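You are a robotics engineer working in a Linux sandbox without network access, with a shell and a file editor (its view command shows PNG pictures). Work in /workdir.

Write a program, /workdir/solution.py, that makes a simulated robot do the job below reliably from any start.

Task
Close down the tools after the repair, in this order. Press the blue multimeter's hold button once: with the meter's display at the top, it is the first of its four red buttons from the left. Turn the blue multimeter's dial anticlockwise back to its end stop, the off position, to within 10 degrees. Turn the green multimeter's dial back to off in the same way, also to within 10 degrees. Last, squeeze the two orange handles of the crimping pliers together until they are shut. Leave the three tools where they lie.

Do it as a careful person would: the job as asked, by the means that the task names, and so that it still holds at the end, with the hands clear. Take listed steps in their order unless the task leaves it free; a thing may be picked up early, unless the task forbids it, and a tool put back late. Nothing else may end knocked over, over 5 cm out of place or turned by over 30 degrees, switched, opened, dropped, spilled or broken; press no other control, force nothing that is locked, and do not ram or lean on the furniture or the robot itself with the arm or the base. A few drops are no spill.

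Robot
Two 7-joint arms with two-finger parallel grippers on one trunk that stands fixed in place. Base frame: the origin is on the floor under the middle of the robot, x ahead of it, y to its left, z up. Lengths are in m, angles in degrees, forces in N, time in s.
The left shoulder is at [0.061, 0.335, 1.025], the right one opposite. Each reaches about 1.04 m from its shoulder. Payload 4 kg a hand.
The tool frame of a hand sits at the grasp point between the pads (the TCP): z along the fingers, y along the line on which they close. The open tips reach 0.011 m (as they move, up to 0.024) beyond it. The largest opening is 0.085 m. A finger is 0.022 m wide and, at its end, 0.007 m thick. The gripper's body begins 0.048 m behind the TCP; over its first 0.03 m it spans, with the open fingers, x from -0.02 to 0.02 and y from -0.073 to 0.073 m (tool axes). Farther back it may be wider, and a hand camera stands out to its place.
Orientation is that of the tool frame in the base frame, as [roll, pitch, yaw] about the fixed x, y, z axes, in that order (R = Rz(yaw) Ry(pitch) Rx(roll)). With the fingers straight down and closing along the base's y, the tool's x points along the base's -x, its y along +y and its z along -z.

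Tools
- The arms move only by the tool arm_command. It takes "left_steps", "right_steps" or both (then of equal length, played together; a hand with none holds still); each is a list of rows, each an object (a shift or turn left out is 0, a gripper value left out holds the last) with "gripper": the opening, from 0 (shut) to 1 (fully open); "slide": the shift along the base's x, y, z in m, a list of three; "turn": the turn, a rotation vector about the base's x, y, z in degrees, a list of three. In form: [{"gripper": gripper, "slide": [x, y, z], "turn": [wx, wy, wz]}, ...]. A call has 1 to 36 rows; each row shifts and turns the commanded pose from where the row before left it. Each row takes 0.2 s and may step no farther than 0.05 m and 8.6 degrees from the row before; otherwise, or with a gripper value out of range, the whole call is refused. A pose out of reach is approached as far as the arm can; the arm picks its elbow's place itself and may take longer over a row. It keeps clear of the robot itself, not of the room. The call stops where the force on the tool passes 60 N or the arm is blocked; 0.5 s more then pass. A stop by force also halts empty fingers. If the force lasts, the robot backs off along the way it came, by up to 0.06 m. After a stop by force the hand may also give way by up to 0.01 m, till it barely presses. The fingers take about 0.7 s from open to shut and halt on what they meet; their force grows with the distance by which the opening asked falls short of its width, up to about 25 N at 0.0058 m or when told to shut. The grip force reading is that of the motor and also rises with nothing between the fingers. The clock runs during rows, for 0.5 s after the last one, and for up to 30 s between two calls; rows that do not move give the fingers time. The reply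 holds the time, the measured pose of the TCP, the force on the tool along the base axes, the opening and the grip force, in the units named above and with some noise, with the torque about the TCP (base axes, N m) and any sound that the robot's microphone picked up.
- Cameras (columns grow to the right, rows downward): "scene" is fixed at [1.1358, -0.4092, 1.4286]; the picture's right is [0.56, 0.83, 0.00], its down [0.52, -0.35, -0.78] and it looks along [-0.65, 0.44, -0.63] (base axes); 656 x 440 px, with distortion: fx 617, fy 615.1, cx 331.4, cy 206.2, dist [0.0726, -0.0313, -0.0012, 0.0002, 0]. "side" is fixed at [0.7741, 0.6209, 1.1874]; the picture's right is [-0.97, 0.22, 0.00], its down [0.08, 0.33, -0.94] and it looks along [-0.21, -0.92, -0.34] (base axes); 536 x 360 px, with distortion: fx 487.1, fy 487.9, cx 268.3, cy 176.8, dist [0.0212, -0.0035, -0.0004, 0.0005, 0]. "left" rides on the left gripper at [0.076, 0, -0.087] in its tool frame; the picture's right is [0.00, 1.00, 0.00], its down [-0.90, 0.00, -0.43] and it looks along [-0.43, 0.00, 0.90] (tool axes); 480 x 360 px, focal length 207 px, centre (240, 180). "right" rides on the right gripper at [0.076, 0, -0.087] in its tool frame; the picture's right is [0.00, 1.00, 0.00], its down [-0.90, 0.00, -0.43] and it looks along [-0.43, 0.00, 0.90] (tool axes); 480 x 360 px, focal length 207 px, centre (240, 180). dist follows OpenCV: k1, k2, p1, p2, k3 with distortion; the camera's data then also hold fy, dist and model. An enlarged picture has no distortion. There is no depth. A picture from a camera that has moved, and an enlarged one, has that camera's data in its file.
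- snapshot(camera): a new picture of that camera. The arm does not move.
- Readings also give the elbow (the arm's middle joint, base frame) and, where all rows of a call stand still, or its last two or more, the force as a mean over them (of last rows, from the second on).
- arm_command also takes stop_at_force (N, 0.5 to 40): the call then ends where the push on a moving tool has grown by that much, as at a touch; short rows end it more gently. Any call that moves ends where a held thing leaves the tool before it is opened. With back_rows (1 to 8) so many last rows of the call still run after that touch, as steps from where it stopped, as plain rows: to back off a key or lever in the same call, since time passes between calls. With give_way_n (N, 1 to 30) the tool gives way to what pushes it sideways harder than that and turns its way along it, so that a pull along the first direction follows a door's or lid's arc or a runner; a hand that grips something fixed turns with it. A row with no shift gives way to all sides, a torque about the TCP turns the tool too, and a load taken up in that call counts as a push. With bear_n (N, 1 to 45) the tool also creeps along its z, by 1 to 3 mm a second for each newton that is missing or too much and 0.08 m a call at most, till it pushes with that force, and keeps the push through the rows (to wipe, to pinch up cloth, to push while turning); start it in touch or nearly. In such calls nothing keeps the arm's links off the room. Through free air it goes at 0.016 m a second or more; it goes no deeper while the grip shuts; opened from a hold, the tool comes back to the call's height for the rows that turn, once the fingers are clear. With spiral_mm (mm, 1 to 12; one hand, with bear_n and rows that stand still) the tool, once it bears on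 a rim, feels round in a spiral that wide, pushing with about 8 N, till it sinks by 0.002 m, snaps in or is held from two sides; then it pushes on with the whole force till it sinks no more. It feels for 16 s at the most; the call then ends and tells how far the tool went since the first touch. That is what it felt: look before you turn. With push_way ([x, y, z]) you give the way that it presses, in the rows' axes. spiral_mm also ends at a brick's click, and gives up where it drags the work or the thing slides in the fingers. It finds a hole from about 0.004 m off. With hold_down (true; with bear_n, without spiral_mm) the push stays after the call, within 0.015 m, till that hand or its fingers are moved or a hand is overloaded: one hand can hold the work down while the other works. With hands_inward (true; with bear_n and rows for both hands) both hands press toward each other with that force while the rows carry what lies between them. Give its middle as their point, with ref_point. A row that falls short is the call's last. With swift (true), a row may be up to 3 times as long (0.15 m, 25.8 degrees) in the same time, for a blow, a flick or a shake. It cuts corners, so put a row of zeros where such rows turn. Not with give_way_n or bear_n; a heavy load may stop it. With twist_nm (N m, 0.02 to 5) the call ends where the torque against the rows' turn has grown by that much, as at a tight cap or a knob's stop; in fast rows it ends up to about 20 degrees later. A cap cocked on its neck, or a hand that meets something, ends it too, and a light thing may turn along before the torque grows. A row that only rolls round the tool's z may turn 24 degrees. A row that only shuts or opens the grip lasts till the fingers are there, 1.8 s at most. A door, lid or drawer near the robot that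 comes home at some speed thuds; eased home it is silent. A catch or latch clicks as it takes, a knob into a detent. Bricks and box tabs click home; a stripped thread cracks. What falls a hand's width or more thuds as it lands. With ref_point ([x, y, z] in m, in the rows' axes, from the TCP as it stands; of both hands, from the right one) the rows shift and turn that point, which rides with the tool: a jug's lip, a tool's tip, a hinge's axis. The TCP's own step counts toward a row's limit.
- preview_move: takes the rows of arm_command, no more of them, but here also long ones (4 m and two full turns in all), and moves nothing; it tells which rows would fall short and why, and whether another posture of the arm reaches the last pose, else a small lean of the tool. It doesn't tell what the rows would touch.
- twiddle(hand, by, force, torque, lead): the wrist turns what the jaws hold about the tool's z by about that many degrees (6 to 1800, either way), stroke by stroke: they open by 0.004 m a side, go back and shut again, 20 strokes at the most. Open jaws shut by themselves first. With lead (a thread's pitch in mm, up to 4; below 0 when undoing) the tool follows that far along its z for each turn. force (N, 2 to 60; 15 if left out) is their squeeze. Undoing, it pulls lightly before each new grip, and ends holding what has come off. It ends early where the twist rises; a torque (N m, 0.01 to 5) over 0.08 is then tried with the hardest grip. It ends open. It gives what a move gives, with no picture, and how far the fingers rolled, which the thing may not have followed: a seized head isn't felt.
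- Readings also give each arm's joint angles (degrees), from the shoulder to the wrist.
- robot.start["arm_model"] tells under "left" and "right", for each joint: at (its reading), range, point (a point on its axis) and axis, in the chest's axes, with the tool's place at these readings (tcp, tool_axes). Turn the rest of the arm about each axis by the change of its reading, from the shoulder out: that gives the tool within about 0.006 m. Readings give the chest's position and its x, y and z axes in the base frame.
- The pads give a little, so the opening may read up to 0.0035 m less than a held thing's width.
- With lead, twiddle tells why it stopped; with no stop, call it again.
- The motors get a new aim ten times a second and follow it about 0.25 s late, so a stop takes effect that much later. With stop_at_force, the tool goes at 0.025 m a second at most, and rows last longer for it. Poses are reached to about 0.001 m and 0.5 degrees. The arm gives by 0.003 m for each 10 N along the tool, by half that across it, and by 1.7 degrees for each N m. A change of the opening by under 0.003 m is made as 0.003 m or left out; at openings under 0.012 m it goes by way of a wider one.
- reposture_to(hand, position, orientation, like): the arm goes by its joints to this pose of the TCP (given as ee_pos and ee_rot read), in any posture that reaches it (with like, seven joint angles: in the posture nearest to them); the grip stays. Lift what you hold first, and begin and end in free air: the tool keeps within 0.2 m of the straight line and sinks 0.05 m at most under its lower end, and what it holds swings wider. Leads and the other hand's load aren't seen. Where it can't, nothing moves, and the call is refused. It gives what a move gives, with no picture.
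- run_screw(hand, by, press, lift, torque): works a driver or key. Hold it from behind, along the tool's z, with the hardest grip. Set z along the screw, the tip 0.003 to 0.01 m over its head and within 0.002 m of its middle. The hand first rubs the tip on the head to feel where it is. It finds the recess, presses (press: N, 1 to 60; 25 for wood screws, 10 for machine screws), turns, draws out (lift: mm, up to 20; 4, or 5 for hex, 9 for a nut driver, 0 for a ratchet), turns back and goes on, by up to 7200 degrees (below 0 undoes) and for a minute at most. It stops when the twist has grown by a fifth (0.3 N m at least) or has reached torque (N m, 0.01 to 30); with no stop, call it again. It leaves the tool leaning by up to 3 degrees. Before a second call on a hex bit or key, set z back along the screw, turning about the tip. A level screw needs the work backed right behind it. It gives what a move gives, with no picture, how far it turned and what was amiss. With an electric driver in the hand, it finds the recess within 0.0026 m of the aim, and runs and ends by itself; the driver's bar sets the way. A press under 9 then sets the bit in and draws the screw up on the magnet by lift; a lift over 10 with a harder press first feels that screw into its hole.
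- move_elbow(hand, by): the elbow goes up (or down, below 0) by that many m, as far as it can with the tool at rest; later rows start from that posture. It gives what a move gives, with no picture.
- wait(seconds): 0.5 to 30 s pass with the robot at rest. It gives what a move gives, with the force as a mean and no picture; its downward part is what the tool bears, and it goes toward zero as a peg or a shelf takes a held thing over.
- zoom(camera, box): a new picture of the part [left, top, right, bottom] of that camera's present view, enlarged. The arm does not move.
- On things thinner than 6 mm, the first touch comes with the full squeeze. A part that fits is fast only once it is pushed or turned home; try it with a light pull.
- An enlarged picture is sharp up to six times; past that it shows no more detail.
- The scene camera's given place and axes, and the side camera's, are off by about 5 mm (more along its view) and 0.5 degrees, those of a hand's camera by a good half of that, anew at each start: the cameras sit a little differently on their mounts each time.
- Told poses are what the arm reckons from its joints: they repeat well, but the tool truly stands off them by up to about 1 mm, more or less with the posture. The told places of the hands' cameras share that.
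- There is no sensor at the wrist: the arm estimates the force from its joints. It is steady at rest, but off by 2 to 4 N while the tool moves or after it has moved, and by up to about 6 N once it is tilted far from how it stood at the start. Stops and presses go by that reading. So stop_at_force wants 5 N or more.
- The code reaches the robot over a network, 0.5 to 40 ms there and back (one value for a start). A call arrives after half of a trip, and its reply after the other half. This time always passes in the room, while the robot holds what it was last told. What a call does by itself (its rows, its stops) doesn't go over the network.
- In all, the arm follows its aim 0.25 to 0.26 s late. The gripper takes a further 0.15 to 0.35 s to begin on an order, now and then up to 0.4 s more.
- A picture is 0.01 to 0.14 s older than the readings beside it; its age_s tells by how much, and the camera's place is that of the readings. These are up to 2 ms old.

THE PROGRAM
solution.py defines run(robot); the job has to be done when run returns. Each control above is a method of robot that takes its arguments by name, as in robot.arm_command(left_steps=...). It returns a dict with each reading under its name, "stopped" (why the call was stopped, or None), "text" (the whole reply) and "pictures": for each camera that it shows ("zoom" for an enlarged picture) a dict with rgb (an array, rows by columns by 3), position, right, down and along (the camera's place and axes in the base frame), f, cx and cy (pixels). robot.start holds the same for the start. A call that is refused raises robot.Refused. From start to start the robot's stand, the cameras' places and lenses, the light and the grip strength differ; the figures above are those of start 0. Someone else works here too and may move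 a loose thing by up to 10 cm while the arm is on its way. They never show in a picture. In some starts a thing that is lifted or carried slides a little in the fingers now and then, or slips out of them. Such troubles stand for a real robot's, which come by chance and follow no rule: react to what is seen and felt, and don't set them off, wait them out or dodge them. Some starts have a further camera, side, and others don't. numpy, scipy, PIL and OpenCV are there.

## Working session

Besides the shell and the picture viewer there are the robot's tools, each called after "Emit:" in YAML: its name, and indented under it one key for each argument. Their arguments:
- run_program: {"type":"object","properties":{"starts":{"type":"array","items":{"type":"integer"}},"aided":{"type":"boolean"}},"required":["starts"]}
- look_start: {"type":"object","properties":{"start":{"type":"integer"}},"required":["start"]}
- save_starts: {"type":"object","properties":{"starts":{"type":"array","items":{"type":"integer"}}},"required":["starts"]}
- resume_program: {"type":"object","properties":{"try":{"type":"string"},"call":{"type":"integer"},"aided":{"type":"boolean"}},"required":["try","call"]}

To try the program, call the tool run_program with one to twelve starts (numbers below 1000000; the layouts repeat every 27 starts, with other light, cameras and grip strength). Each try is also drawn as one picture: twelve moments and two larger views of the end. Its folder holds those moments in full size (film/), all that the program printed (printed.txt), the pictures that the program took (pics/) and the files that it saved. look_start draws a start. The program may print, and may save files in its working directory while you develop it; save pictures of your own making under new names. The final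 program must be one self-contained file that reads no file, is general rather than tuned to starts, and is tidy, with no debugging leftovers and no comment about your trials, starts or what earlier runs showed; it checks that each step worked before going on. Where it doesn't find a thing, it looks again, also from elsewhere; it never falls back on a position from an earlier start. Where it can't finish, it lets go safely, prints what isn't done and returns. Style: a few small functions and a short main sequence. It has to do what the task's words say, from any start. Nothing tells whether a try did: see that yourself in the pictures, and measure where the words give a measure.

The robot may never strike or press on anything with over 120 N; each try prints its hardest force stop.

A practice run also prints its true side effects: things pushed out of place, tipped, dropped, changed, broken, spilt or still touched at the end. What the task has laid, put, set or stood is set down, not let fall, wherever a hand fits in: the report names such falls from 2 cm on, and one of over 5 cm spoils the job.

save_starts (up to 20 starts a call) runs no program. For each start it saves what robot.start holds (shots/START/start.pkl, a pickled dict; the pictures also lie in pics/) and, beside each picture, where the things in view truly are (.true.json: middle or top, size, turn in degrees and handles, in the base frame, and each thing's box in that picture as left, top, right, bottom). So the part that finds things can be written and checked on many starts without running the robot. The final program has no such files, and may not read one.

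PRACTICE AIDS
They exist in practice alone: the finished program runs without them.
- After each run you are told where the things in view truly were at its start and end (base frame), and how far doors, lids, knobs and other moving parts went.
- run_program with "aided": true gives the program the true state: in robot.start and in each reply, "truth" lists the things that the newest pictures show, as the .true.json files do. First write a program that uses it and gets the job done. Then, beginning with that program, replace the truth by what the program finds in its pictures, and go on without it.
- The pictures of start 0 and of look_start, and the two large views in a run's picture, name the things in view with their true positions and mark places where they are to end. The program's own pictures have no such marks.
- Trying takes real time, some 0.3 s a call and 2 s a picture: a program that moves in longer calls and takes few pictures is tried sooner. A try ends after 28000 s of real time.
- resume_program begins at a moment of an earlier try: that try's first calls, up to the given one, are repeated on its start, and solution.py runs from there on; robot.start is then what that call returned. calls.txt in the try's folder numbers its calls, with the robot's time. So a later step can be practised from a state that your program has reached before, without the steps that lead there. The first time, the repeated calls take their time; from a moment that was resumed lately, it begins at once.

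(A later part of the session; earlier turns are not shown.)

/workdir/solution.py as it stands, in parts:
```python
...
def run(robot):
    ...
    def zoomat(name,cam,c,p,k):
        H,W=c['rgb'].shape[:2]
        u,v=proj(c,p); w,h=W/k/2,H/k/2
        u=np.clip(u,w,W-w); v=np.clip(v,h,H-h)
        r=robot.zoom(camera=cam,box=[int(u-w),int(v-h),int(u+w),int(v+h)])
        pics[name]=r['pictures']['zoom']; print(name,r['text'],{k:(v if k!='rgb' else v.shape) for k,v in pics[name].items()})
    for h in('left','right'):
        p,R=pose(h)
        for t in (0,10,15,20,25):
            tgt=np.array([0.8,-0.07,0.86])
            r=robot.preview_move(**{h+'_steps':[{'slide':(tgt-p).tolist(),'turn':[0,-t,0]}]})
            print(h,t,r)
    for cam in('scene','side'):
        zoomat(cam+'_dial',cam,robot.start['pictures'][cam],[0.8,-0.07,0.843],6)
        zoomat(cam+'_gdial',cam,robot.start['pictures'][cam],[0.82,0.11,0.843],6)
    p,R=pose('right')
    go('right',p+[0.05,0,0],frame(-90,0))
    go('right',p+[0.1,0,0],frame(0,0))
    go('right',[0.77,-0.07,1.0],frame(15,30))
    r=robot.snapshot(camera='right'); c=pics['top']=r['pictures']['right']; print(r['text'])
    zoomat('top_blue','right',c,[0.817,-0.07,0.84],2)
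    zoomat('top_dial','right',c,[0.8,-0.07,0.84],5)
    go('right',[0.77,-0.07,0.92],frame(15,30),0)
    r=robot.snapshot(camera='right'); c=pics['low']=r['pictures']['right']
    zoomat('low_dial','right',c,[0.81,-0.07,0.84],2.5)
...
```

Emit:
run_program:
  starts: [0]
  aided: true

```text
start 0: the program ran to its end; ended at 8 s after 28 calls; force stops 0; side effects: none; picture: runs/002_start0/film.png
truly, at the start (base frame, m): blue multimeter hold button middle [0.843, -0.045, 0.84], slid to -0.0 (shut 0.0, open 0.002); blue multimeter dial middle [0.8, -0.07, 0.843], turned to 90.0 degrees (shut 0.0, open 180.0); green multimeter dial middle [0.82, 0.11, 0.843], turned to 135.0 degrees (shut 0.0, open 180.0); crimping pliers handle middle [0.726, -0.238, 0.808], turned to 24.0 degrees (shut 0.0, open 28.0); black bench probe middle [0.715, 0.039, 0.83], turned -138.0 degrees; black lead plug middle [0.751, 0.11, 0.842], turned -90.0 degrees; red lead plug middle [0.751, 0.088, 0.842], turned -90.0 degrees; crimping pliers middle [0.783, -0.252, 0.808], turned -90.0 degrees; red bench probe middle [0.775, 0.051, 0.806], turned 175.0 degrees; black bench lead middle [0.806, 0.155, 0.831]
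truly, at the end (base frame, m): blue multimeter hold button middle [0.843, -0.045, 0.84], slid to -0.0 (shut 0.0, open 0.002); blue multimeter dial middle [0.8, -0.07, 0.843], turned to 90.0 degrees (shut 0.0, open 180.0); green multimeter dial middle [0.82, 0.11, 0.843], turned to 135.0 degrees (shut 0.0, open 180.0); crimping pliers handle middle [0.726, -0.238, 0.808], turned to 24.0 degrees (shut 0.0, open 28.0); black bench probe middle [0.715, 0.039, 0.83], turned -138.0 degrees; black lead plug middle [0.751, 0.11, 0.842], turned -90.0 degrees; red lead plug middle [0.751, 0.088, 0.842], turned -90.0 degrees; crimping pliers middle [0.783, -0.252, 0.808], turned -90.0 degrees; red bench probe middle [0.775, 0.051, 0.806], turned 175.0 degrees; black bench lead middle [0.806, 0.155, 0.831]
truly, parts that move: blue multimeter hold button slides from 0 (shut) to 2 (open) mm: -0 at the start, -0 to -0 on the way, -0 at the end; blue multimeter dial turns from 0 (shut) to 180 (open) degrees: 90 at the start, 90 to 90 on the way, 90 at the end; green multimeter dial turns from 0 (shut) to 180 (open) degrees: 135 at the start, 135 to 135 on the way, 135 at the end; crimping pliers handle turns from 0 (shut) to 28 (open) degrees: 24 at the start, 24 to 24 on the way, 24 at the end
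ht hand out of reach, approached as far as the arm can: row 1 (row 1: joint 6, 7 at its end (1 is at the shoulder); short by 0.021 m and 8.0 degrees)
right joints allow a turn about the tool's z of: [360.0, 0.0]
chest position: [-0.0003, 0.0001, 1.0248]
chest axes: [[1.0, 0.0, 0.0], [0.0, 1.0, 0.0], [0.0, 0.0, 1.0]] []
low_dial 2.50 times; it has an f, cx and cy of its own {'position': array([ 0.4488, -0.3656,  1.1119]), 'right': array([-0.8876,  0.4604, -0.0106]), 'down': array([0.4113, 0.803 , 0.4313]), 'along': array([ 0.207 ,  0.3785, -0.9022]), 'f': 517.3, 'cx': 457.5, 'cy': -90.0, 'age_s': 0.05, 'rgb': (360, 480, 3)}
scene_tip 3.01 times; it has an f, cx and cy of its own {'position': array([ 1.1358, -0.4092,  1.4286]), 'right': array([0.5592, 0.829 , 0.    ]), 'down': array([ 0.5192, -0.3502, -0.7796]), 'along': array([-0.6463,  0.436 , -0.6262]), 'f': 1857.5, 'cx': 124.5, 'cy': 28.2, 'age_s': 0.053, 'rgb': (444, 656, 3)}
side_tip 2.98 times; it has an f, cx and cy of its own {'position': array([0.7741, 0.6209, 1.1874]), 'right': array([-0.975,  0.222,  0.   ]), 'down': array([ 0.0759,  0.3335, -0.9397]), 'along': array([-0.2086, -0.9162, -0.342 ]), 'f': 1453.3, 'cx': 570.8, 'cy': 177.9, 'age_s': 0.04, 'rgb': (357, 536, 3)}
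right [0.74, -0.24, 0.95] time_s: 7.5
left_ee_pos: [0.4476, 0.1039, 1.0715]
left_ee_rot: [-179.9, 0.1, 180.0]
left_contact_force: [-0.1, 0.0, -0.3]
left_moment: [-0.03, 0.0, -0.02]
left_width: 0.085
left_finger_force: 0.0
left_joint angles: [13.6, 20.9, -24.5, 78.1, 8.5, 82.8, 142.2]
left_elbow: [0.205, 0.301, 1.4191]
right_ee_pos: [0.4852, -0.2974, 1.0248]
right_ee_rot: [-179.1, 0.0, -117.3]
right_contact_force: [-0.8, -0.4, 0.3]
right_moment: [0.05, -0.23, -0.33]
right_width: 0.085
right_finger_force: 0.0
right_joint angles: [-32.6, 68.4, -119.1, 89.0, 67.1, 117.4, 175.2]
right_elbow: [0.3802, -0.552, 1.1851]
right hand out of reach, approached as far as the arm can: row 1 (row 1: joint 6, 7 at its end (1 is at the shoulder); short by 0.018 m and 8.0 degrees)
right joints allow a turn about the tool's z of: [360.0, 0.0]
chest position: [-0.0003, 0.0001, 1.0248]
chest axes: [[1.0, 0.0, 0.0], [0.0, 1.0, 0.0], [0.0, 0.0, 1.0]] []
pl_z 2.00 times; it has an f, cx and cy of its own {'position': array([ 0.4488, -0.3642,  1.1112]), 'right': array([-0.8876,  0.4604, -0.0149]), 'down': array([0.41  , 0.8045, 0.4299]), 'along': array([ 0.2099,  0.3755, -0.9028]), 'f': 413.9, 'cx': 480.0, 'cy': 80.0, 'age_s': 0.033, 'rgb': (360, 480, 3)}
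```

```bash
cd /workdir && ls runs/002_start0 runs/002_start0/* && cat runs/002_start0/calls.txt && head -70 runs/002_start0/printed.txt | cut -c1-700; python3 -c "
import pickle
from PIL import Image
P=pickle.load(open('runs/002_start0/pics.pkl','rb'))
W=Image.new('RGB',(1312,880))
for i,k in enumerate(['scene_dial','scene_gdial','side_dial','side_gdial']):
    W.paste(Image.fromarray(P[k]['rgb']),(656*(i%2),440*(i//2)))
W.save('m.png')"
```

```text
runs/002_start0/calls.txt
runs/002_start0/film.png
runs/002_start0/pics.pkl
runs/002_start0/printed.txt
runs/002_start0/solution.py

runs/002_start0:
calls.txt
film
film.png
pics
pics.pkl
printed.txt
solution.py

runs/002_start0/film:
00_0s.png
01_0s.png
02_0s.png
03_6s.png
04_6s.png
05_6s.png
06_6s.png
07_6s.png
08_6s.png
09_8s.png
10_8s.png
11_8s.png

runs/002_start0/pics:
000_left.json
000_left.png
000_right.json
000_right.png
000_scene.json
000_scene.png
000_side.json
000_side.png
011_zoom.json
011_zoom.png
012_zoom.json
012_zoom.png
013_zoom.json
013_zoom.png
014_zoom.json
014_zoom.png
018_right.json
018_right.png
019_zoom.json
019_zoom.png
020_zoom.json
020_zoom.png
023_right.json
023_right.png
024_zoom.json
024_zoom.png
025_zoom.json
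025_zoom.png
026_zoom.json
026_zoom.png
028_right.json
028_right.png
029_zoom.json
029_zoom.png
1 0.1 s preview_move
2 0.1 s preview_move
3 0.1 s preview_move
4 0.2 s preview_move
5 0.2 s preview_move
6 0.2 s preview_move
7 0.3 s preview_move
8 0.3 s preview_move
9 0.3 s preview_move
10 0.4 s preview_move
11 0.4 s zoom
12 0.5 s zoom
13 0.5 s zoom
14 0.6 s zoom
15 3.0 s arm_command
16 3.7 s arm_command
17 4.5 s arm_command
18 4.5 s snapshot
19 4.5 s zoom
20 4.6 s zoom
21 6.1 s arm_command
22 6.1 s snapshot
23 6.2 s zoom
24 6.2 s zoom
25 6.3 s zoom
26 7.5 s arm_command
27 7.6 s snapshot
28 7.6 s zoom
left 0 {'stopped': None, 'text': 'left hand would fall short: row 1 (row 1: joint 4 at its end (1 is at the shoulder); short by 0.156 m and 0.0 degrees; no clear posture reaches the last pose from here)', 'left hand would fall short': 'row 1 (row 1: joint 4 at its end (1 is at the shoulder); short by 0.156 m and 0.0 degrees; no clear posture reaches the last pose from here)', 'truth': [{'name': 'blue multimeter hold button', 'centre': [0.843, -0.045, 0.84], 'moves': 'slides', 'axis': [0.0, 0.0, -1.0], 'now': -0.0, 'shut_open': [0.0, 0.002]}, {'name': 'blue multimeter dial', 'centre': [0.8, -0.07, 0.843], 'handles': [[0.8, -0.07, 0.847]], 'moves': 'turns', 'axis': [0.0, 0.0, -1.0], 'pivot': [
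left 10 {'stopped': None, 'text': 'left hand would fall short: row 1 (row 1: joint 4 at its end (1 is at the shoulder); short by 0.106 m and 2.0 degrees; no clear posture reaches the last pose from here; it does with the tool turned by [0.0, -30.0, 0.0] degrees about the base axes)', 'left hand would fall short': 'row 1 (row 1: joint 4 at its end (1 is at the shoulder); short by 0.106 m and 2.0 degrees; no clear posture reaches the last pose from here; it does with the tool turned by [0.0, -30.0, 0.0] degrees about the base axes)', 'truth': [{'name': 'blue multimeter hold button', 'centre': [0.843, -0.045, 0.84], 'moves': 'slides', 'axis': [0.0, 0.0, -1.0], 'now': -0.0, 'shut_open': [0.0, 0.
left 15 {'stopped': None, 'text': 'left hand would fall short: row 1 (row 1: joint 4 at its end (1 is at the shoulder); short by 0.075 m and 3.0 degrees; no clear posture reaches the last pose from here; it does with the tool turned by [0.0, -30.0, 0.0] degrees about the base axes)', 'left hand would fall short': 'row 1 (row 1: joint 4 at its end (1 is at the shoulder); short by 0.075 m and 3.0 degrees; no clear posture reaches the last pose from here; it does with the tool turned by [0.0, -30.0, 0.0] degrees about the base axes)', 'truth': [{'name': 'blue multimeter hold button', 'centre': [0.843, -0.045, 0.84], 'moves': 'slides', 'axis': [0.0, 0.0, -1.0], 'now': -0.0, 'shut_open': [0.0, 0.
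left 20 {'stopped': None, 'text': 'left hand would fall short: row 1 (row 1: joint 4 at its end (1 is at the shoulder); short by 0.038 m and 1.0 degrees; no clear posture reaches the last pose from here; it does with the tool turned by [-10.0, -11.0, -4.0] degrees about the base axes)', 'left hand would fall short': 'row 1 (row 1: joint 4 at its end (1 is at the shoulder); short by 0.038 m and 1.0 degrees; no clear posture reaches the last pose from here; it does with the tool turned by [-10.0, -11.0, -4.0] degrees about the base axes)', 'truth': [{'name': 'blue multimeter hold button', 'centre': [0.843, -0.045, 0.84], 'moves': 'slides', 'axis': [0.0, 0.0, -1.0], 'now': -0.0, 'shut_open': [0
left 25 {'stopped': None, 'text': 'every row is in reach', 'every row is in reach': '', 'truth': [{'name': 'blue multimeter hold button', 'centre': [0.843, -0.045, 0.84], 'moves': 'slides', 'axis': [0.0, 0.0, -1.0], 'now': -0.0, 'shut_open': [0.0, 0.002]}, {'name': 'blue multimeter dial', 'centre': [0.8, -0.07, 0.843], 'handles': [[0.8, -0.07, 0.847]], 'moves': 'turns', 'axis': [0.0, 0.0, -1.0], 'pivot': [0.8, -0.07, 0.84], 'now': 90.0, 'shut_open': [0.0, 180.0]}, {'name': 'green multimeter dial', 'centre': [0.82, 0.11, 0.843], 'handles': [[0.82, 0.11, 0.847]], 'moves': 'turns', 'axis': [0.0, 0.0, -1.0], 'pivot': [0.82, 0.11, 0.84], 'now': 135.0, 'shut_open': [0.0, 180.0]}, {'name': 'crimpin
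right 0 {'stopped': None, 'text': 'right hand would fall short: row 1 (row 1: joint 4 at its end (1 is at the shoulder); short by 0.076 m and 0.0 degrees; no clear posture reaches the last pose from here; it does with the tool turned by [21.0, -21.0, 0.0] degrees about the base axes)', 'right hand would fall short': 'row 1 (row 1: joint 4 at its end (1 is at the shoulder); short by 0.076 m and 0.0 degrees; no clear posture reaches the last pose from here; it does with the tool turned by [21.0, -21.0, 0.0] degrees about the base axes)', 'truth': [{'name': 'blue multimeter hold button', 'centre': [0.843, -0.045, 0.84], 'moves': 'slides', 'axis': [0.0, 0.0, -1.0], 'now': -0.0, 'shut_open': [0.0
right 10 {'stopped': None, 'text': 'right hand would fall short: row 1 (row 1: joint 4 at its end (1 is at the shoulder); short by 0.013 m and 0.0 degrees; no clear posture reaches the last pose from here; it does with the tool turned by [10.0, -11.0, 2.0] degrees about the base axes)', 'right hand would fall short': 'row 1 (row 1: joint 4 at its end (1 is at the shoulder); short by 0.013 m and 0.0 degrees; no clear posture reaches the last pose from here; it does with the tool turned by [10.0, -11.0, 2.0] degrees about the base axes)', 'truth': [{'name': 'blue multimeter hold button', 'centre': [0.843, -0.045, 0.84], 'moves': 'slides', 'axis': [0.0, 0.0, -1.0], 'now': -0.0, 'shut_open': [0.
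right 15 {'stopped': None, 'text': 'every row is in reach', 'every row is in reach': '', 'truth': [{'name': 'blue multimeter hold button', 'centre': [0.843, -0.045, 0.84], 'moves': 'slides', 'axis': [0.0, 0.0, -1.0], 'now': -0.0, 'shut_open': [0.0, 0.002]}, {'name': 'blue multimeter dial', 'centre': [0.8, -0.07, 0.843], 'handles': [[0.8, -0.07, 0.847]], 'moves': 'turns', 'axis': [0.0, 0.0, -1.0], 'pivot': [0.8, -0.07, 0.84], 'now': 90.0, 'shut_open': [0.0, 180.0]}, {'name': 'green multimeter dial', 'centre': [0.82, 0.11, 0.843], 'handles': [[0.82, 0.11, 0.847]], 'moves': 'turns', 'axis': [0.0, 0.0, -1.0], 'pivot': [0.82, 0.11, 0.84], 'now': 135.0, 'shut_open': [0.0, 180.0]}, {'name': 'crimpi
right 20 {'stopped': None, 'text': 'every row is in reach', 'every row is in reach': '', 'truth': [{'name': 'blue multimeter hold button', 'centre': [0.843, -0.045, 0.84], 'moves': 'slides', 'axis': [0.0, 0.0, -1.0], 'now': -0.0, 'shut_open': [0.0, 0.002]}, {'name': 'blue multimeter dial', 'centre': [0.8, -0.07, 0.843], 'handles': [[0.8, -0.07, 0.847]], 'moves': 'turns', 'axis': [0.0, 0.0, -1.0], 'pivot': [0.8, -0.07, 0.84], 'now': 90.0, 'shut_open': [0.0, 180.0]}, {'name': 'green multimeter dial', 'centre': [0.82, 0.11, 0.843], 'handles': [[0.82, 0.11, 0.847]], 'moves': 'turns', 'axis': [0.0, 0.0, -1.0], 'pivot': [0.82, 0.11, 0.84], 'now': 135.0, 'shut_open': [0.0, 180.0]}, {'name': 'crimpi
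right 25 {'stopped': None, 'text': 'every row is in reach', 'every row is in reach': '', 'truth': [{'name': 'blue multimeter hold button', 'centre': [0.843, -0.045, 0.84], 'moves': 'slides', 'axis': [0.0, 0.0, -1.0], 'now': -0.0, 'shut_open': [0.0, 0.002]}, {'name': 'blue multimeter dial', 'centre': [0.8, -0.07, 0.843], 'handles': [[0.8, -0.07, 0.847]], 'moves': 'turns', 'axis': [0.0, 0.0, -1.0], 'pivot': [0.8, -0.07, 0.84], 'now': 90.0, 'shut_open': [0.0, 180.0]}, {'name': 'green multimeter dial', 'centre': [0.82, 0.11, 0.843], 'handles': [[0.82, 0.11, 0.847]], 'moves': 'turns', 'axis': [0.0, 0.0, -1.0], 'pivot': [0.82, 0.11, 0.84], 'now': 135.0, 'shut_open': [0.0, 180.0]}, {'name': 'crimpi
scene_dial 6.05 times; it has an f, cx and cy of its own {'position': array([ 1.1358, -0.4092,  1.4286]), 'right': array([0.5592, 0.829 , 0.    ]), 'down': array([ 0.5192, -0.3502, -0.7796]), 'along': array([-0.6463,  0.436 , -0.6262]), 'f': 3731.0, 'cx': -141.8, 'cy': -607.5, 'age_s': 0.042, 'rgb': (444, 656, 3)}
scene_gdial 6.08 times; it has an f, cx and cy of its own {'position': array([ 1.1358, -0.4092,  1.4286]), 'right': array([0.5592, 0.829 , 0.    ]), 'down': array([ 0.5192, -0.3502, -0.7796]), 'along': array([-0.6463,  0.436 , -0.6262]), 'f': 3749.3, 'cx': -852.5, 'cy': -294.7, 'age_s': 0.035, 'rgb': (444, 656, 3)}
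side_dial 5.97 times; it has an f, cx and cy of its own {'position': array([0.7741, 0.6209, 1.1874]), 'right': array([-0.975,  0.222,  0.   ]), 'down': array([ 0.0759,  0.3335, -0.9397]), 'along': array([-0.2086, -0.9162, -0.342 ]), 'f': 2908.6, 'cx': 967.3, 'cy': -191.8, 'age_s': 0.056, 'rgb': (357, 536, 3)}
side_gdial 5.97 times; it has an f, cx and cy of its own {'position': array([0.7741, 0.6209, 1.1874]), 'right': array([-0.975,  0.222,  0.   ]), 'down': array([ 0.0759,  0.3335, -0.9397]), 'along': array([-0.2086, -0.9162, -0.342 ]), 'f': 2908.6, 'cx': 1067.8, 'cy': -607.6, 'age_s': 0.052, 'rgb': (357, 536, 3)}
right [ 0.5014 -0.3026  1.0278] time_s: 3.0
left_ee_pos: [0.4476, 0.104, 1.0716]
left_ee_rot: [-179.9, 0.1, 180.0]
left_contact_force: [0.0, -0.1, -0.3]
left_moment: [-0.01, 0.02, -0.02]
left_width: 0.085
left_finger_force: 0.0
left_joint angles: [13.6, 20.8, -24.5, 78.1, 8.5, 82.8, 142.2]
left_elbow: [0.2041, 0.3012, 1.4191]
right_ee_pos: [0.4858, -0.3019, 1.0267]
right_ee_rot: [179.7, 0.2, -118.2]
right_contact_force: [-2.7, 0.5, -0.1]
right_moment: [-0.19, -0.54, -0.25]
right_width: 0.085
right_finger_force: 0.1
right_joint angles: [-33.4, 68.3, -118.9, 87.9, 66.3, 117.4, 175.7]
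right_elbow: [0.3761, -0.5569, 1.186]
right hand out of reach, approached as far as the arm can: row 9 (row 9: joint 6, 7 at its end (1 is at the shoulder); short by 0.004 m and 6.0 degrees)
right joints allow a turn about the tool's z of: [360.0, 0.0]
chest position: [-0.0003, 0.0001, 1.0248]
chest axes: [[1.0, 0.0, 0.0], [0.0, 1.0, 0.0], [0.0, 0.0, 1.0]] []
right [ 0.5514 -0.3026  1.0278] time_s: 3.7
left_ee_pos: [0.4476, 0.1039, 1.0714]
left_ee_rot: [-179.9, 0.0, 180.0]
left_contact_force: [-0.1, -0.1, -0.3]
left_moment: [-0.02, 0.0, -0.02]
left_width: 0.085
left_finger_force: 0.1
left_joint angles: [13.6, 20.9, -24.5, 78.1, 8.5, 82.8, 142.2]
left_elbow: [0.205, 0.301, 1.4191]
right_ee_pos: [0.4846, -0.3012, 1.027]
right_ee_rot: [179.9, 0.1, -118.3]
right_contact_force: [-2.3, 0.2, 0.1]
right_moment: [-0.14, -0.5, -0.3]
right_width: 0.085
right_finger_force: 0.1
right_joint angles: [-33.4, 68.1, -118.8, 88.0, 66.1, 117.3, 175.4]
right_elbow: [0.376, -0.5561, 1.1871]
right hand out of reach, approached as far as the arm can: row 1 (row 1: joint 6, 7 at its end (1 is at the shoulder); short by 0.005 m and 8.0 degrees)
right joints allow a turn about the tool's z of: [360.0, 0.0]
chest position: [-0.0003, 0.0001, 1.0248]
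chest axes: [[1.0, 0.0, 0.0], [0.0, 1.0, 0.0], [0.0, 0.0, 1.0]] []
right [0.77, -0.07, 1.0] time_s: 4.5
left_ee_pos: [0.4476, 0.1039, 1.0715]
left_ee_rot: [-179.9, 0.1, 180.0]
left_contact_force: [0.0, -0.1, -0.4]
left_moment: [-0.03, 0.01, -0.02]
left_width: 0.085
left_finger_force: 0.0
left_joint angles: [13.6, 20.9, -24.5, 78.1, 8.5, 82.8, 142.2]
left_elbow: [0.205, 0.301, 1.4191]
right_ee_pos: [0.4842, -0.2997, 1.0262]
right_ee_rot: [-179.6, 0.0, -117.8]
right_contact_force: [-0.5, -1.4, 1.4]
right_moment: [0.12, -0.28, -0.23]
right_width: 0.085
```

View /workdir/m.png

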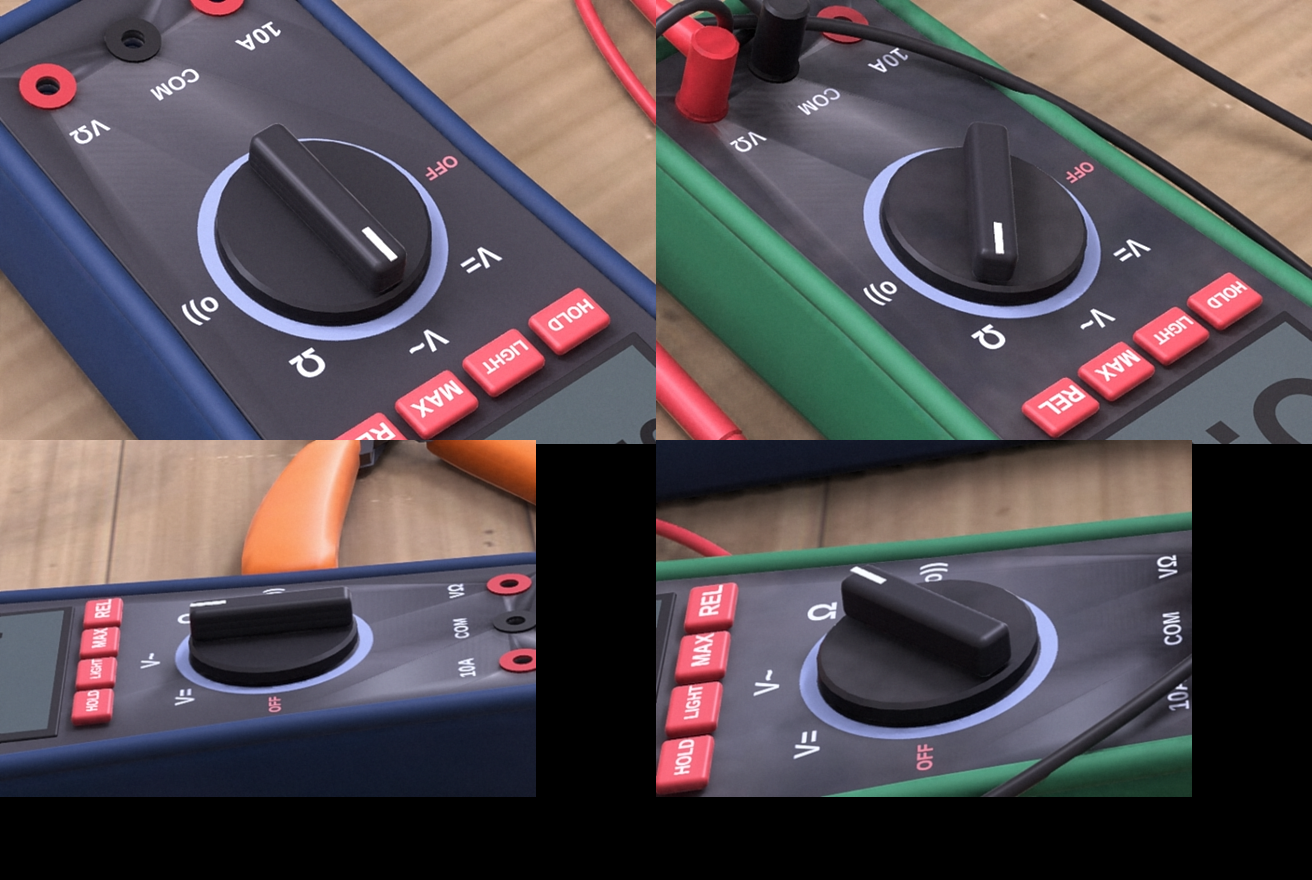

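```bash
cd /workdir && sed -i 's/frame(-90,0)/frame(90,0)/; s/for t in (0,10,15,20,25)/for t in ()/' solution.py && python3 - <<'E'
s=open('/workdir/solution.py').read()
s=s.replace("""    for cam in('scene','side'):
        zoomat(cam+'_dial',cam,robot.start['pictures'][cam],[0.8,-0.07,0.843],6)
        zoomat(cam+'_gdial',cam,robot.start['pictures'][cam],[0.82,0.11,0.843],6)
""","")
open('/workdir/solution.py','w').write(s)
E
```

```text
(no output)
```

Emit:
run_program:
  starts: [0]
  aided: true

```text
start 0: the program ran to its end; ended at 14 s after 14 calls; force stops 0; side effects: none; picture: runs/003_start0/film.png
truly, at the start (base frame, m): blue multimeter hold button middle [0.843, -0.045, 0.84], slid to -0.0 (shut 0.0, open 0.002); blue multimeter dial middle [0.8, -0.07, 0.843], turned to 90.0 degrees (shut 0.0, open 180.0); green multimeter dial middle [0.82, 0.11, 0.843], turned to 135.0 degrees (shut 0.0, open 180.0); crimping pliers handle middle [0.726, -0.238, 0.808], turned to 24.0 degrees (shut 0.0, open 28.0); black bench probe middle [0.715, 0.039, 0.83], turned -138.0 degrees; black lead plug middle [0.751, 0.11, 0.842], turned -90.0 degrees; red lead plug middle [0.751, 0.088, 0.842], turned -90.0 degrees; crimping pliers middle [0.783, -0.252, 0.808], turned -90.0 degrees; red bench probe middle [0.775, 0.051, 0.806], turned 175.0 degrees; black bench lead middle [0.806, 0.155, 0.831]
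truly, at the end (base frame, m): 
truly, parts that move: blue multimeter hold button slides from 0 (shut) to 2 (open) mm: -0 at the start, -0 to -0 on the way, -0 at the end; blue multimeter dial turns from 0 (shut) to 180 (open) degrees: 90 at the start, 90 to 90 on the way, 90 at the end; green multimeter dial turns from 0 (shut) to 180 (open) degrees: 135 at the start, 135 to 135 on the way, 135 at the end; crimping pliers handle turns from 0 (shut) to 28 (open) degrees: 24 at the start, 24 to 24 on the way, 24 at the end; blue multimeter rel button slides from 0 (shut) to 2 (open) mm: -0 at the start, -0 to -0 on the way, -0 at the end; blue multimeter max button slides from 0 (shut) to 2 (open) mm: -0 at the start, -0 to -0 on the way, -0 at the end; blue multimeter light button slides from 0 (shut) to 2 (open) mm: -0 at the start, -0 to -0 on the way, -0 at the end; green multimeter rel button slides from 0 (shut) to 2 (open) mm: -0 at the start, -0 to -0 on the way, -0 at the end
os: [0.7707, -0.0686, 0.9198]
right_ee_rot: [179.8, -29.9, 15.2]
right_contact_force: [-1.4, -0.4, 1.0]
right_moment: [-0.07, -0.12, -0.14]
right_width: 0.0
right_finger_force: 15.3
right_joint angles: [11.7, 50.0, -21.4, 63.5, 30.3, 41.4, -24.5]
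right_elbow: [0.3749, -0.2709, 1.2968]
right joints allow a turn about the tool's z of: [200.0, -220.0]
chest position: [-0.0003, 0.0001, 1.0248]
chest axes: [[1.0, 0.0, 0.0], [0.0, 1.0, 0.0], [0.0, 0.0, 1.0]] []
low_dial 2.50 times; it has an f, cx and cy of its own {'position': array([ 0.7921, -0.0622,  1.0327]), 'right': array([ 0.2596, -0.9658,  0.0024]), 'down': array([-0.9629, -0.259 , -0.0766]), 'along': array([ 0.0747,  0.0175, -0.9971]), 'f': 517.3, 'cx': 210.0, 'cy': 182.5, 'age_s': 0.048, 'rgb': (360, 480, 3)}
scene_tip 3.01 times; it has an f, cx and cy of its own {'position': array([ 1.1358, -0.4092,  1.4286]), 'right': array([0.5592, 0.829 , 0.    ]), 'down': array([ 0.5192, -0.3502, -0.7796]), 'along': array([-0.6463,  0.436 , -0.6262]), 'f': 1857.5, 'cx': 124.5, 'cy': 28.2, 'age_s': 0.028, 'rgb': (444, 656, 3)}
side_tip 2.98 times; it has an f, cx and cy of its own {'position': array([0.7741, 0.6209, 1.1874]), 'right': array([-0.975,  0.222,  0.   ]), 'down': array([ 0.0759,  0.3335, -0.9397]), 'along': array([-0.2086, -0.9162, -0.342 ]), 'f': 1453.3, 'cx': 570.8, 'cy': 177.9, 'age_s': 0.039, 'rgb': (357, 536, 3)}
right [0.74, -0.24, 0.95] time_s: 14.1
left_ee_pos: [0.4476, 0.1039, 1.0714]
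left_ee_rot: [-179.9, 0.0, 180.0]
left_contact_force: [0.2, -0.1, -0.7]
left_moment: [0.0, 0.1, -0.08]
left_width: 0.085
left_finger_force: 0.1
left_joint angles: [13.6, 20.9, -24.6, 78.1, 8.5, 82.8, 142.2]
left_elbow: [0.205, 0.3011, 1.419]
right_ee_pos: [0.7402, -0.2396, 0.9496]
right_ee_rot: [179.9, -25.7, -0.2]
right_contact_force: [-2.3, -1.3, 1.1]
right_moment: [0.08, -0.13, -0.04]
right_width: 0.0846
right_finger_force: 0.0
right_joint angles: [-1.6, 40.8, -20.5, 73.6, 26.6, 44.4, -26.9]
right_elbow: [0.3328, -0.343, 1.3451]
right joints allow a turn about the tool's z of: [200.0, -220.0]
chest position: [-0.0003, 0.0001, 1.0248]
chest axes: [[1.0, 0.0, 0.0], [0.0, 1.0, 0.0], [0.0, 0.0, 1.0]] []
pl_z 2.00 times; it has an f, cx and cy of its own {'position': array([ 0.7709, -0.2394,  1.0606]), 'right': array([-5.7e-03, -1.0e+00,  8.0e-04]), 'down': array([-1.    ,  0.0057, -0.0034]), 'along': array([ 3.4e-03, -8.0e-04, -1.0e+00]), 'f': 413.9, 'cx': 224.0, 'cy': 178.0, 'age_s': 0.047, 'rgb': (360, 480, 3)}
```

```bash
cd /workdir && python3 -c "
import pickle
from PIL import Image
P=pickle.load(open('runs/003_start0/pics.pkl','rb'))
W=Image.new('RGB',(1920,1440))
for i,k in enumerate(P):
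    W.paste(Image.fromarray(P[k]['rgb']).resize((640,480),Image.LANCZOS),(640*(i%3),480*(i//3)))
W.save('m.png')"
```

```text
(no output)
```

View /workdir/m.png

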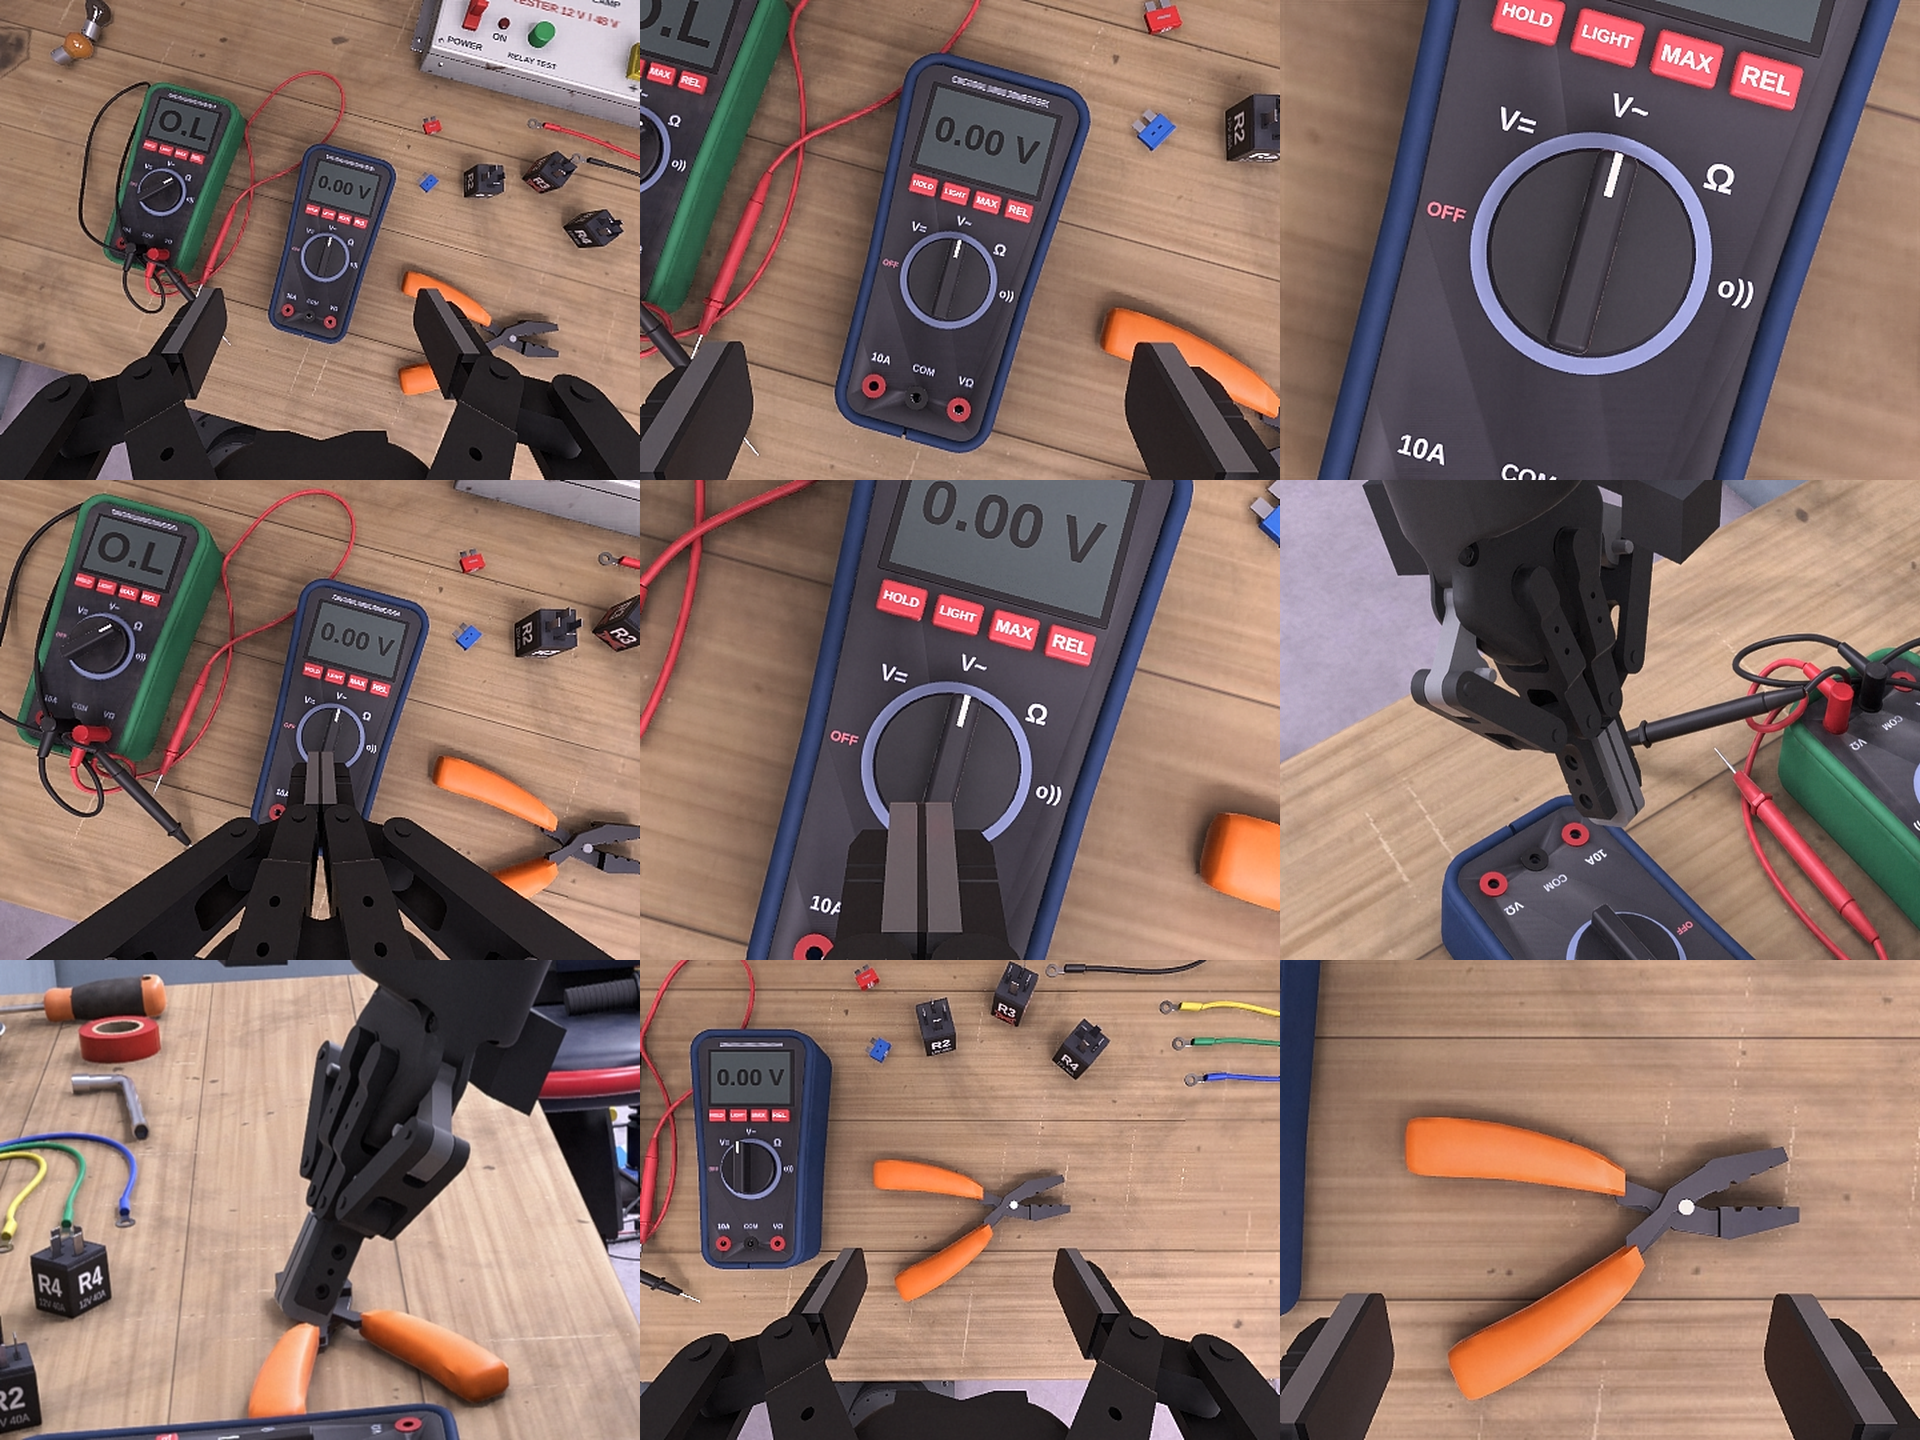

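```bash
cd /workdir && mkdir -p dev && cat > dev/u.py <<'E'
import numpy as np, cv2, pickle, json
from PIL import Image
def proj(c,P):
    d=np.asarray(P,float)-c['position']; z=d@np.asarray(c['along'])
    x=(d@np.asarray(c['right']))/z; y=(d@np.asarray(c['down']))/z
    if 'dist' in c:
        k1,k2,p1,p2,k3=c['dist']; r=x*x+y*y; s=1+k1*r+k2*r*r+k3*r**3
        x,y=x*s+2*p1*x*y+p2*(r+2*x*x),y*s+p1*(r+2*y*y)+2*p2*x*y
    return np.stack([c['cx']+c['f']*x,c['cy']+c.get('fy',c['f'])*y],-1)
def rect(c,ctr,half,res,grid=0.01):
    n=int(2*half/res); a=(np.arange(n)-n/2+.5)*res
    X=ctr[0]-a[:,None]+0*a; Y=ctr[1]-a[None,:]+0*a[:,None]
    uv=proj(c,np.stack([X,Y,0*X+ctr[2]],-1)).astype(np.float32)-0.5
    im=cv2.remap(c['rgb'],uv[...,0],uv[...,1],cv2.INTER_CUBIC)
    if grid:
        o=im.copy()
        for k in range(-int(half/grid),int(half/grid)+1):
            p=int(n/2+k*grid/res); col=(255,255,0) if k==0 else (0,255,255)
            cv2.line(o,(p,0),(p,n),col); cv2.line(o,(0,p),(n,p),col)
        im=cv2.addWeighted(o,.4,im,.6,0)
    return im
def load(path):
    c=json.load(open(path.replace('.png','.json')))
    c={k:(np.array(v) if isinstance(v,list) else v) for k,v in c.items()}
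    c['rgb']=np.array(Image.open(path).convert('RGB')); return c
def montage(ims,cols,path='/workdir/m.png',size=None):
    if size: ims=[cv2.resize(i,size,interpolation=cv2.INTER_AREA) for i in ims]
    h=max(i.shape[0] for i in ims); w=max(i.shape[1] for i in ims)
    W=np.zeros((h*((len(ims)+cols-1)//cols),w*cols,3),np.uint8)
    for k,i in enumerate(ims):
        if i.ndim==2: i=np.dstack([i]*3)
        W[h*(k//cols):h*(k//cols)+i.shape[0],w*(k%cols):w*(k%cols)+i.shape[1]]=i
    Image.fromarray(W).save(path)
E
python3 -c "
from dev.u import *
P=pickle.load(open('runs/003_start0/pics.pkl','rb'))
montage([rect(P['top_dial'],[0.8,-0.07,0.838],0.06,0.00015),rect(P['pl_z'],[0.77,-0.25,0.81],0.1,0.00025),rect(P['top_blue'],[0.8,-0.07,0.838],0.12,0.0003),rect(P['pl'],[0.8,-0.07,0.838],0.06,0.00015)],2)"
```

```text
(no output)
```

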